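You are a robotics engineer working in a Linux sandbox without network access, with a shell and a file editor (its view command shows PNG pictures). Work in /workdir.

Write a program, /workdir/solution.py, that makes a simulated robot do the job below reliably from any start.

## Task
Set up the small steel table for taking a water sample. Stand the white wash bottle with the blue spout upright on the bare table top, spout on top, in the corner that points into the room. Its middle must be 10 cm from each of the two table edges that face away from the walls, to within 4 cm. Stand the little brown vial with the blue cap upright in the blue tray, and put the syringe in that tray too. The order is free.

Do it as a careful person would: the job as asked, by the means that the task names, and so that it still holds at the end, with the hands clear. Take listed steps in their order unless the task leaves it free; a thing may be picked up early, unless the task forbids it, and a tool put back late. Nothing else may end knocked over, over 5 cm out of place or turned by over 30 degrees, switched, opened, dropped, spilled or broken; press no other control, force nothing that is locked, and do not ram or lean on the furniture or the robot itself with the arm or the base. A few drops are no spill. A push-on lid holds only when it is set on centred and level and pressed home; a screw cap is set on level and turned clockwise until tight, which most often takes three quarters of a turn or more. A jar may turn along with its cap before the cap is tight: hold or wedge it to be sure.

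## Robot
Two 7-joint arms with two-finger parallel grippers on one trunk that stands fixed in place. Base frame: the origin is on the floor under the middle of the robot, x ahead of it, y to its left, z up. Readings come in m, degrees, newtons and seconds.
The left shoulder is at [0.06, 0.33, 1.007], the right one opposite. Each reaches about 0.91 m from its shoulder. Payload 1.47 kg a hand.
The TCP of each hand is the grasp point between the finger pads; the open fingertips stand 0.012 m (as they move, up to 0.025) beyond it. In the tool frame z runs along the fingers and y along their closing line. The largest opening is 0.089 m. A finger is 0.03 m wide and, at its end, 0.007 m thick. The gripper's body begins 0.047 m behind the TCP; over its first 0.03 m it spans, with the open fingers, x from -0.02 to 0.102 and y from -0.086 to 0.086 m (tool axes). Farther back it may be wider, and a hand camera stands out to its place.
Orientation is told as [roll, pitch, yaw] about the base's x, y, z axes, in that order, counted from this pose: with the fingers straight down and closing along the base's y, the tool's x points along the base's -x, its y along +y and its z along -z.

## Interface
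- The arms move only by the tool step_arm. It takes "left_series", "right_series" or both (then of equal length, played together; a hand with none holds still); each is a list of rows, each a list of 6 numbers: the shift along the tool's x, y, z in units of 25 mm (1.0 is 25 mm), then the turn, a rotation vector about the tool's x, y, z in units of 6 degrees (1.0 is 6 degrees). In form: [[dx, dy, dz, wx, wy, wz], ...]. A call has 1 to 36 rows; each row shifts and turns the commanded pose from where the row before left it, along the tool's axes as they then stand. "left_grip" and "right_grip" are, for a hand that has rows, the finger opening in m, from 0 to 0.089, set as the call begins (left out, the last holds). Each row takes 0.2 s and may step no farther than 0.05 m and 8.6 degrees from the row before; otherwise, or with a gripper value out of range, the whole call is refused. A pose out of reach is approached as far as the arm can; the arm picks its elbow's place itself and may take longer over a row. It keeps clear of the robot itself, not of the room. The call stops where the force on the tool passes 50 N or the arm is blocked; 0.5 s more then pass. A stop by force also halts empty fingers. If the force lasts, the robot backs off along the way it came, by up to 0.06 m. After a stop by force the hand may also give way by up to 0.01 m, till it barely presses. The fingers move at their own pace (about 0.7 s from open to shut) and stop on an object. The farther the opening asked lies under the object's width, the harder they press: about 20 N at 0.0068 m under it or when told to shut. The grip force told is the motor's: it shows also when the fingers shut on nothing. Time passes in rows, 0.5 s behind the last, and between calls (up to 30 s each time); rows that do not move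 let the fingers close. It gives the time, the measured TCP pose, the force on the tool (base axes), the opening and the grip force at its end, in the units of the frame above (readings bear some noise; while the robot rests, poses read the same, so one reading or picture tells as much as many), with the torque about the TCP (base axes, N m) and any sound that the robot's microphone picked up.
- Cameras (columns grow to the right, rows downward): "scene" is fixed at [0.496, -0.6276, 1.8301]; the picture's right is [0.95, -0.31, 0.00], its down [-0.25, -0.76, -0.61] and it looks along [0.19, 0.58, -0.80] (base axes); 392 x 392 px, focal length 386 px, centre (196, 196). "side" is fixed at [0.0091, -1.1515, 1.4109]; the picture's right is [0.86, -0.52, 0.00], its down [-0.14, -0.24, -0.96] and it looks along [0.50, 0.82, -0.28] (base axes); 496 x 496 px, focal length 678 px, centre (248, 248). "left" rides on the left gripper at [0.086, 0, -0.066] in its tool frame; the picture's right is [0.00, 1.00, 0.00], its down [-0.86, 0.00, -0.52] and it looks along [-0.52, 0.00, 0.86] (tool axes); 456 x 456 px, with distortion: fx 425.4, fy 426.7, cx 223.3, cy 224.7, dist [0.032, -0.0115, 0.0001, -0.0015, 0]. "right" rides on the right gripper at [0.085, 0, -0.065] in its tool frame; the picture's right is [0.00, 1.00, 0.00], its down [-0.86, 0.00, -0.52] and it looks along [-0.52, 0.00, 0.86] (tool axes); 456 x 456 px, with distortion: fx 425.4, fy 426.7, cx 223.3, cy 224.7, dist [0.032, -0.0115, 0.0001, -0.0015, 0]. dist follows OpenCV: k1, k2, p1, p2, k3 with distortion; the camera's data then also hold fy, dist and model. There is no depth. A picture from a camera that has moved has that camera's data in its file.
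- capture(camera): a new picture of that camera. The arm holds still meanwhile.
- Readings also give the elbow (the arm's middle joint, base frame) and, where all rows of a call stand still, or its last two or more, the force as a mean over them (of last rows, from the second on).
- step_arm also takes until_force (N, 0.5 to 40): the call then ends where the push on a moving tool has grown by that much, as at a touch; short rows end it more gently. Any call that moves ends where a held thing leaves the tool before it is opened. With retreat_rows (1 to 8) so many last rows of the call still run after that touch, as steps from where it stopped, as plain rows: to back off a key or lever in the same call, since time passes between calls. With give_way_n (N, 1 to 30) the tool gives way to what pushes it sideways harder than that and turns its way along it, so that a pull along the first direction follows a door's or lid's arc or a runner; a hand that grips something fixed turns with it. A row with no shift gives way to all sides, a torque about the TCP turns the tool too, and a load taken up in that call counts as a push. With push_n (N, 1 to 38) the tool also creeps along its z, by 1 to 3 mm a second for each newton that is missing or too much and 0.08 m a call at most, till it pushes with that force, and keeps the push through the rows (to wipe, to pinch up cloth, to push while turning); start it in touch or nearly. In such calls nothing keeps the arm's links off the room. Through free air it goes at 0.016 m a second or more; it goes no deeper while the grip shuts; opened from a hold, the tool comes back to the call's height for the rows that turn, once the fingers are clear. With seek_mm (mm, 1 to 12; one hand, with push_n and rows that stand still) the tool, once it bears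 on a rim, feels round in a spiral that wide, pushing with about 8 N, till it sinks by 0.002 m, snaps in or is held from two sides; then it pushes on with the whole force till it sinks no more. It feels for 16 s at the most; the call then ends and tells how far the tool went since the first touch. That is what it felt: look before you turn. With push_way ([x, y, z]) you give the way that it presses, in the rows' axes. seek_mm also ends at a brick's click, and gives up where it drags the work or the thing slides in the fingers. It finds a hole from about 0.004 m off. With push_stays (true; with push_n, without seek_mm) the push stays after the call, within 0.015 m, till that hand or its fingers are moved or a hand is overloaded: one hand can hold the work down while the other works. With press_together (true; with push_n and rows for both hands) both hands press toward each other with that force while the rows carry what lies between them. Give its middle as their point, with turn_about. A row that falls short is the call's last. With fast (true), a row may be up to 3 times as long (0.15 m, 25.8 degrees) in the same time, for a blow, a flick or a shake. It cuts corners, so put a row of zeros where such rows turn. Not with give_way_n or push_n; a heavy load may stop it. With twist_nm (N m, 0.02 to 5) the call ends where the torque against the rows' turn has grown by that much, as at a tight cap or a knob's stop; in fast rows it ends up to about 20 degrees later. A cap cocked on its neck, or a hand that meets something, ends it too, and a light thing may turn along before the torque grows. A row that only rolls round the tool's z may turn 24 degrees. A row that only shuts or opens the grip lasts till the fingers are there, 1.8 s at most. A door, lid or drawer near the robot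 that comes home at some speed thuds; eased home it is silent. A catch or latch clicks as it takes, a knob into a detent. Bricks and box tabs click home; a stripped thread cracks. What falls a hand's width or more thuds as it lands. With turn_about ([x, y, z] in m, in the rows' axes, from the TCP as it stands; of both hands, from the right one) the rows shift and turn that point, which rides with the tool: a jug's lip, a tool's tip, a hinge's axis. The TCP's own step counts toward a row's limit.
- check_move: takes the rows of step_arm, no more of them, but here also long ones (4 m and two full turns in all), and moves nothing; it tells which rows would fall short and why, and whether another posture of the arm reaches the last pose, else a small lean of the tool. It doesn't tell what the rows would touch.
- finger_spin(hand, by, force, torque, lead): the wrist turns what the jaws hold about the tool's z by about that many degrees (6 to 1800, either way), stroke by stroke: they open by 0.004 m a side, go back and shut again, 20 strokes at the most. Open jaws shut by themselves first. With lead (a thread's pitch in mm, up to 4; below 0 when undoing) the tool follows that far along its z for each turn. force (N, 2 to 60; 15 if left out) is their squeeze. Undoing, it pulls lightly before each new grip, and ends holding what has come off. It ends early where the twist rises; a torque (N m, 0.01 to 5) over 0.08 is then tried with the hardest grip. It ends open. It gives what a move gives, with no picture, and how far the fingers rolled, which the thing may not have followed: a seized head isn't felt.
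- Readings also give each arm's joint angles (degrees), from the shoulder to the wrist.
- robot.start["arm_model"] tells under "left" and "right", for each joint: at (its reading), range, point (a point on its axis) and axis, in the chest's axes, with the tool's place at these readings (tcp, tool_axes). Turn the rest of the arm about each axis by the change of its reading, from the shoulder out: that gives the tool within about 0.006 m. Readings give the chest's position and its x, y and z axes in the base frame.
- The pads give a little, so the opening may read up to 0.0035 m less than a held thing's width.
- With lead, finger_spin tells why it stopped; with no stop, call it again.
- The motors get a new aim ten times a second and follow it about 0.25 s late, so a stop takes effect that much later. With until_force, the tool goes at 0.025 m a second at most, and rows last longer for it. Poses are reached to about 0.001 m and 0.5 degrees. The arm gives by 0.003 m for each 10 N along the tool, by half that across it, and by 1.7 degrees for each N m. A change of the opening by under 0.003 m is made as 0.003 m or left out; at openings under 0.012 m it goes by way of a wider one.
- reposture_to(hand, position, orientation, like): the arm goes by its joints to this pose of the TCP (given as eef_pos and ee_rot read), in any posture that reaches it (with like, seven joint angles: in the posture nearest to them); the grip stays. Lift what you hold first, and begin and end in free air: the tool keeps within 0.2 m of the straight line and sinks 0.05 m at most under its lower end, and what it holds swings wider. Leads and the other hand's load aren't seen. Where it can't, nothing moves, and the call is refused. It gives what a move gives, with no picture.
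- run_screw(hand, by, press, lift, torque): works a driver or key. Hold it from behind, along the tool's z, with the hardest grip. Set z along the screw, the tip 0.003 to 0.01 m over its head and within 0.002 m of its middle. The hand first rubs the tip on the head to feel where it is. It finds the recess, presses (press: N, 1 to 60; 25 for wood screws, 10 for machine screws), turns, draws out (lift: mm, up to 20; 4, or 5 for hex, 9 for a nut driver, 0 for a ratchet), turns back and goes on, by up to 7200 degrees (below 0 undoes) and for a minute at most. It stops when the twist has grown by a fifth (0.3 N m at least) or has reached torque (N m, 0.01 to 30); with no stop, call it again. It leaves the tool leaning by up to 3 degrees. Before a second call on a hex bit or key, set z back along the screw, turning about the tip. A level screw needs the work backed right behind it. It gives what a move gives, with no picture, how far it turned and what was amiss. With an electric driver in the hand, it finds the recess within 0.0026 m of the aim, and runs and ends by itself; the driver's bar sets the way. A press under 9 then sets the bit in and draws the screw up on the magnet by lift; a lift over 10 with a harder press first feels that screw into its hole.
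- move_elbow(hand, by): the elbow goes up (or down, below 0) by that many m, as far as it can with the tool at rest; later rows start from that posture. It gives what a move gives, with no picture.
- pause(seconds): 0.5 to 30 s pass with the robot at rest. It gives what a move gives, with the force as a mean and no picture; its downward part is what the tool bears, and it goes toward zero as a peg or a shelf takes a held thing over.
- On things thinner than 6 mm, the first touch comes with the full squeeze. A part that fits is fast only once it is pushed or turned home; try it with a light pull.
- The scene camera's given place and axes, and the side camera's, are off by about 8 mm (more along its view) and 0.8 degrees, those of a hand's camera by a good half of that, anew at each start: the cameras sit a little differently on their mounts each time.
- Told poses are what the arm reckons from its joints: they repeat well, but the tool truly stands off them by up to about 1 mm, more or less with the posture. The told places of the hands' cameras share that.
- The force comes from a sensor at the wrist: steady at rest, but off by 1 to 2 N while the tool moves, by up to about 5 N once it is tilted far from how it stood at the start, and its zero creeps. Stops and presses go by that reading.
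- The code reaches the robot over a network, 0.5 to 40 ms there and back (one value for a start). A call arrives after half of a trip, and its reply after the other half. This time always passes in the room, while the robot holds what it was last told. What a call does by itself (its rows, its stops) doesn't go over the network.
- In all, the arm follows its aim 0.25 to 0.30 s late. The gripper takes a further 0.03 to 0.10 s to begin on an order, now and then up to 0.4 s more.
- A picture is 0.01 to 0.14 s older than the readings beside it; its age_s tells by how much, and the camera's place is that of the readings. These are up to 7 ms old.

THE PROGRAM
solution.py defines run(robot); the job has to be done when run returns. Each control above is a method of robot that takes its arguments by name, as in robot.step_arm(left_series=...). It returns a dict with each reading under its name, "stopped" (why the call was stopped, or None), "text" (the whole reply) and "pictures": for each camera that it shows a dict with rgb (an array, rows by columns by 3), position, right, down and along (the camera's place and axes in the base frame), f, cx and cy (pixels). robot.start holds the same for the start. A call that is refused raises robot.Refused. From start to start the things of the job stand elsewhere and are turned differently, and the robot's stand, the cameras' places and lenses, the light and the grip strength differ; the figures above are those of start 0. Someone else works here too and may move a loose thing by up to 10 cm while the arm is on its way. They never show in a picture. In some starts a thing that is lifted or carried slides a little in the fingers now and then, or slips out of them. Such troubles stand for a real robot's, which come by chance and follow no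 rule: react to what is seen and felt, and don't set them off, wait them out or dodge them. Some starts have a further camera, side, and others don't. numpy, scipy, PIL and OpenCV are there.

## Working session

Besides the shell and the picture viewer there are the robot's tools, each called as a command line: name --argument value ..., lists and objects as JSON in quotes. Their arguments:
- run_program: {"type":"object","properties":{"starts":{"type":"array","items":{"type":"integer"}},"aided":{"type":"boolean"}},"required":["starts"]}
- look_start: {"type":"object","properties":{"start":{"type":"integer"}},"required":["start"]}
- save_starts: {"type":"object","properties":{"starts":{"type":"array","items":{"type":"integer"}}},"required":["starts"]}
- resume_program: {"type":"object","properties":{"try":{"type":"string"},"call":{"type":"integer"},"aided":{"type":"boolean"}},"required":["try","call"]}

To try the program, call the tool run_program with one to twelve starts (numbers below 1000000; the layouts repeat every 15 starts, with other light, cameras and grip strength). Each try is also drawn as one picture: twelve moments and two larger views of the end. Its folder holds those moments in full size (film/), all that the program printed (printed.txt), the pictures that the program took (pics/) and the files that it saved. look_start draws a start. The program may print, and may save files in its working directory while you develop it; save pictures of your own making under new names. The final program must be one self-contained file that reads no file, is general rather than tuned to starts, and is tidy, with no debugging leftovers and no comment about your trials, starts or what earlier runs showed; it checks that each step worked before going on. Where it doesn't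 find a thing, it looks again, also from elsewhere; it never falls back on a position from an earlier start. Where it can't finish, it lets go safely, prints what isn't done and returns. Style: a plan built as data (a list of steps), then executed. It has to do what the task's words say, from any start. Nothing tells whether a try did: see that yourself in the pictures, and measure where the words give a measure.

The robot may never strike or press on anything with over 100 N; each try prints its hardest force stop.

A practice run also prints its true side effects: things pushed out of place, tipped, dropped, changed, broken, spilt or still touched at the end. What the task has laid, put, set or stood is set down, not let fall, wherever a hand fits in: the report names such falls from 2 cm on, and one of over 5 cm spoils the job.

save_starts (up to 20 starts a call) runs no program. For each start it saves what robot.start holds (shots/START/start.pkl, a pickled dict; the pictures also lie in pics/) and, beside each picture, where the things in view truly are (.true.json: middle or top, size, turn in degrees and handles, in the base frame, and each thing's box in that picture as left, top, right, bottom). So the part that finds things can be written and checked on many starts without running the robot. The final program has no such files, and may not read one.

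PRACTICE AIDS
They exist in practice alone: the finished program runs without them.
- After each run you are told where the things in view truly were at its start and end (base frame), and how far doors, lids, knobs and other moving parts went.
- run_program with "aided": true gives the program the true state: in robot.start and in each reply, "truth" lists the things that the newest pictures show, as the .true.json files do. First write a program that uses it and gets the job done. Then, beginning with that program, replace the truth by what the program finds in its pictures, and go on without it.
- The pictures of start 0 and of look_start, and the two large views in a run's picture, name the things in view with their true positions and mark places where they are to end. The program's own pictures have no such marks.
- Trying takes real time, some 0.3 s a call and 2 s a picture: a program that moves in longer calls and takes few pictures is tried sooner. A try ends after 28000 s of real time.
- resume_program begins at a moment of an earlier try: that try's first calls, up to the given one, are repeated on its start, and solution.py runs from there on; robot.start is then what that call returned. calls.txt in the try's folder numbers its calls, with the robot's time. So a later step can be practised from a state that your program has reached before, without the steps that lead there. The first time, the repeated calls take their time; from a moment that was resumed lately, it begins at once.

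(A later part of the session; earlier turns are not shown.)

View /workdir/dev/ends034.png

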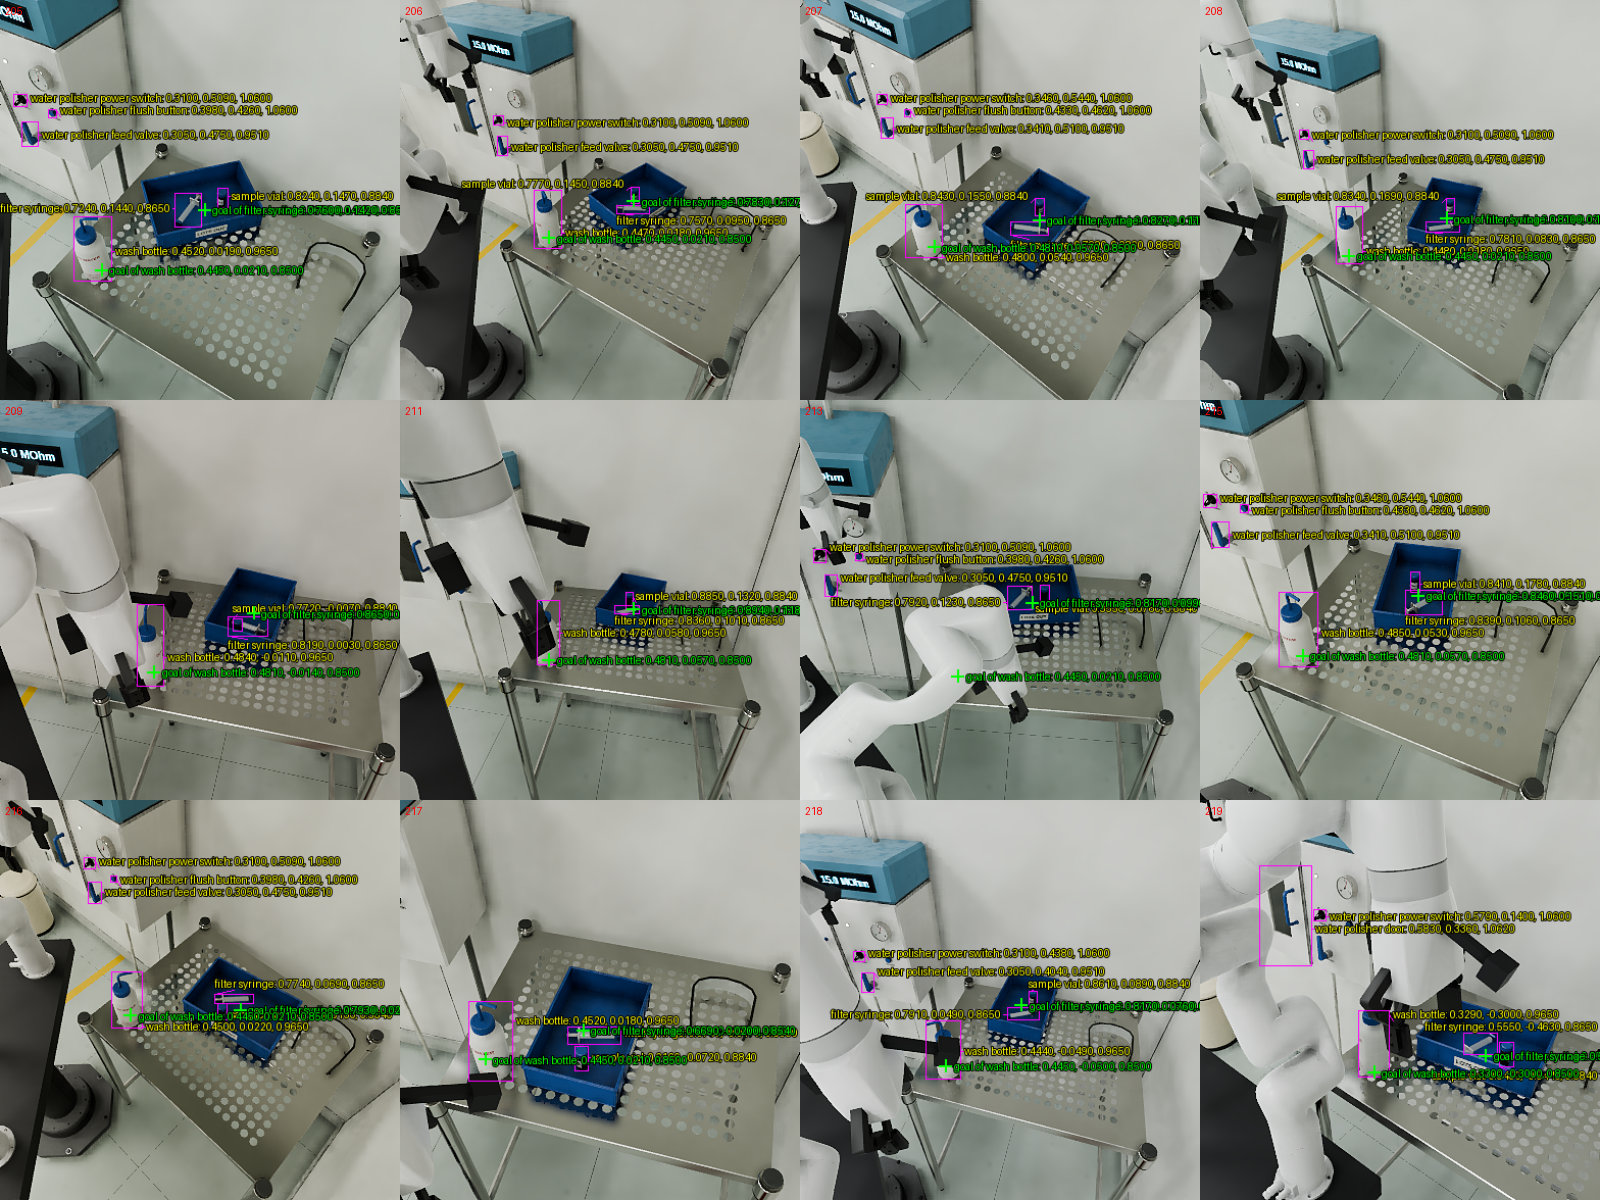

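View /workdir/dev/v207.png

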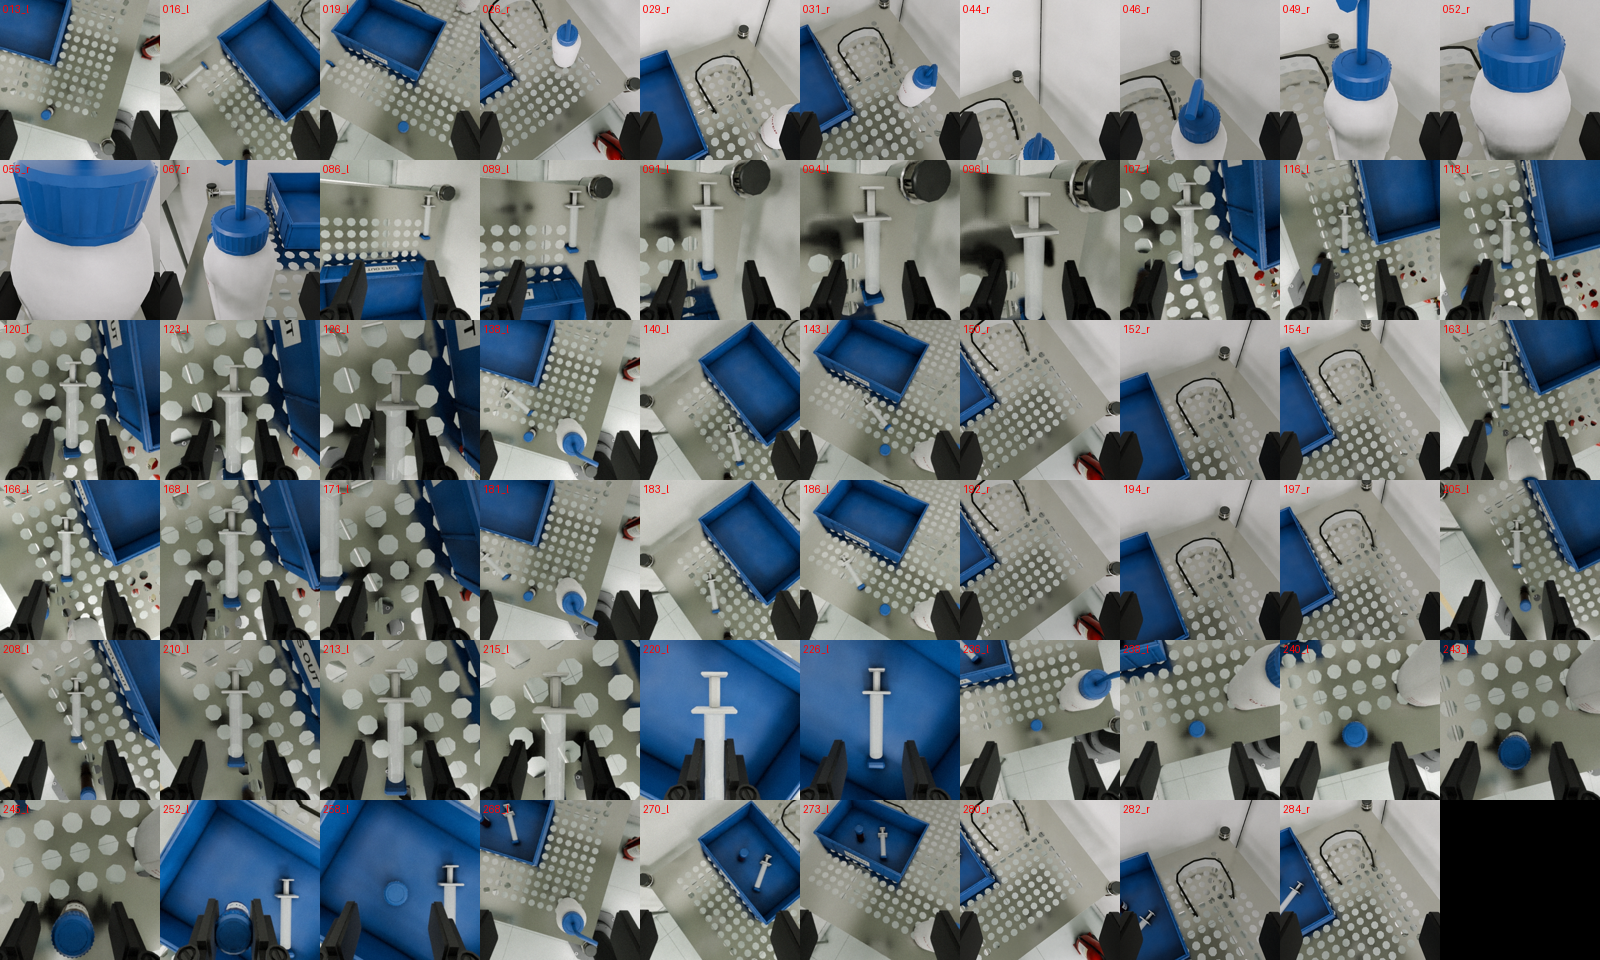

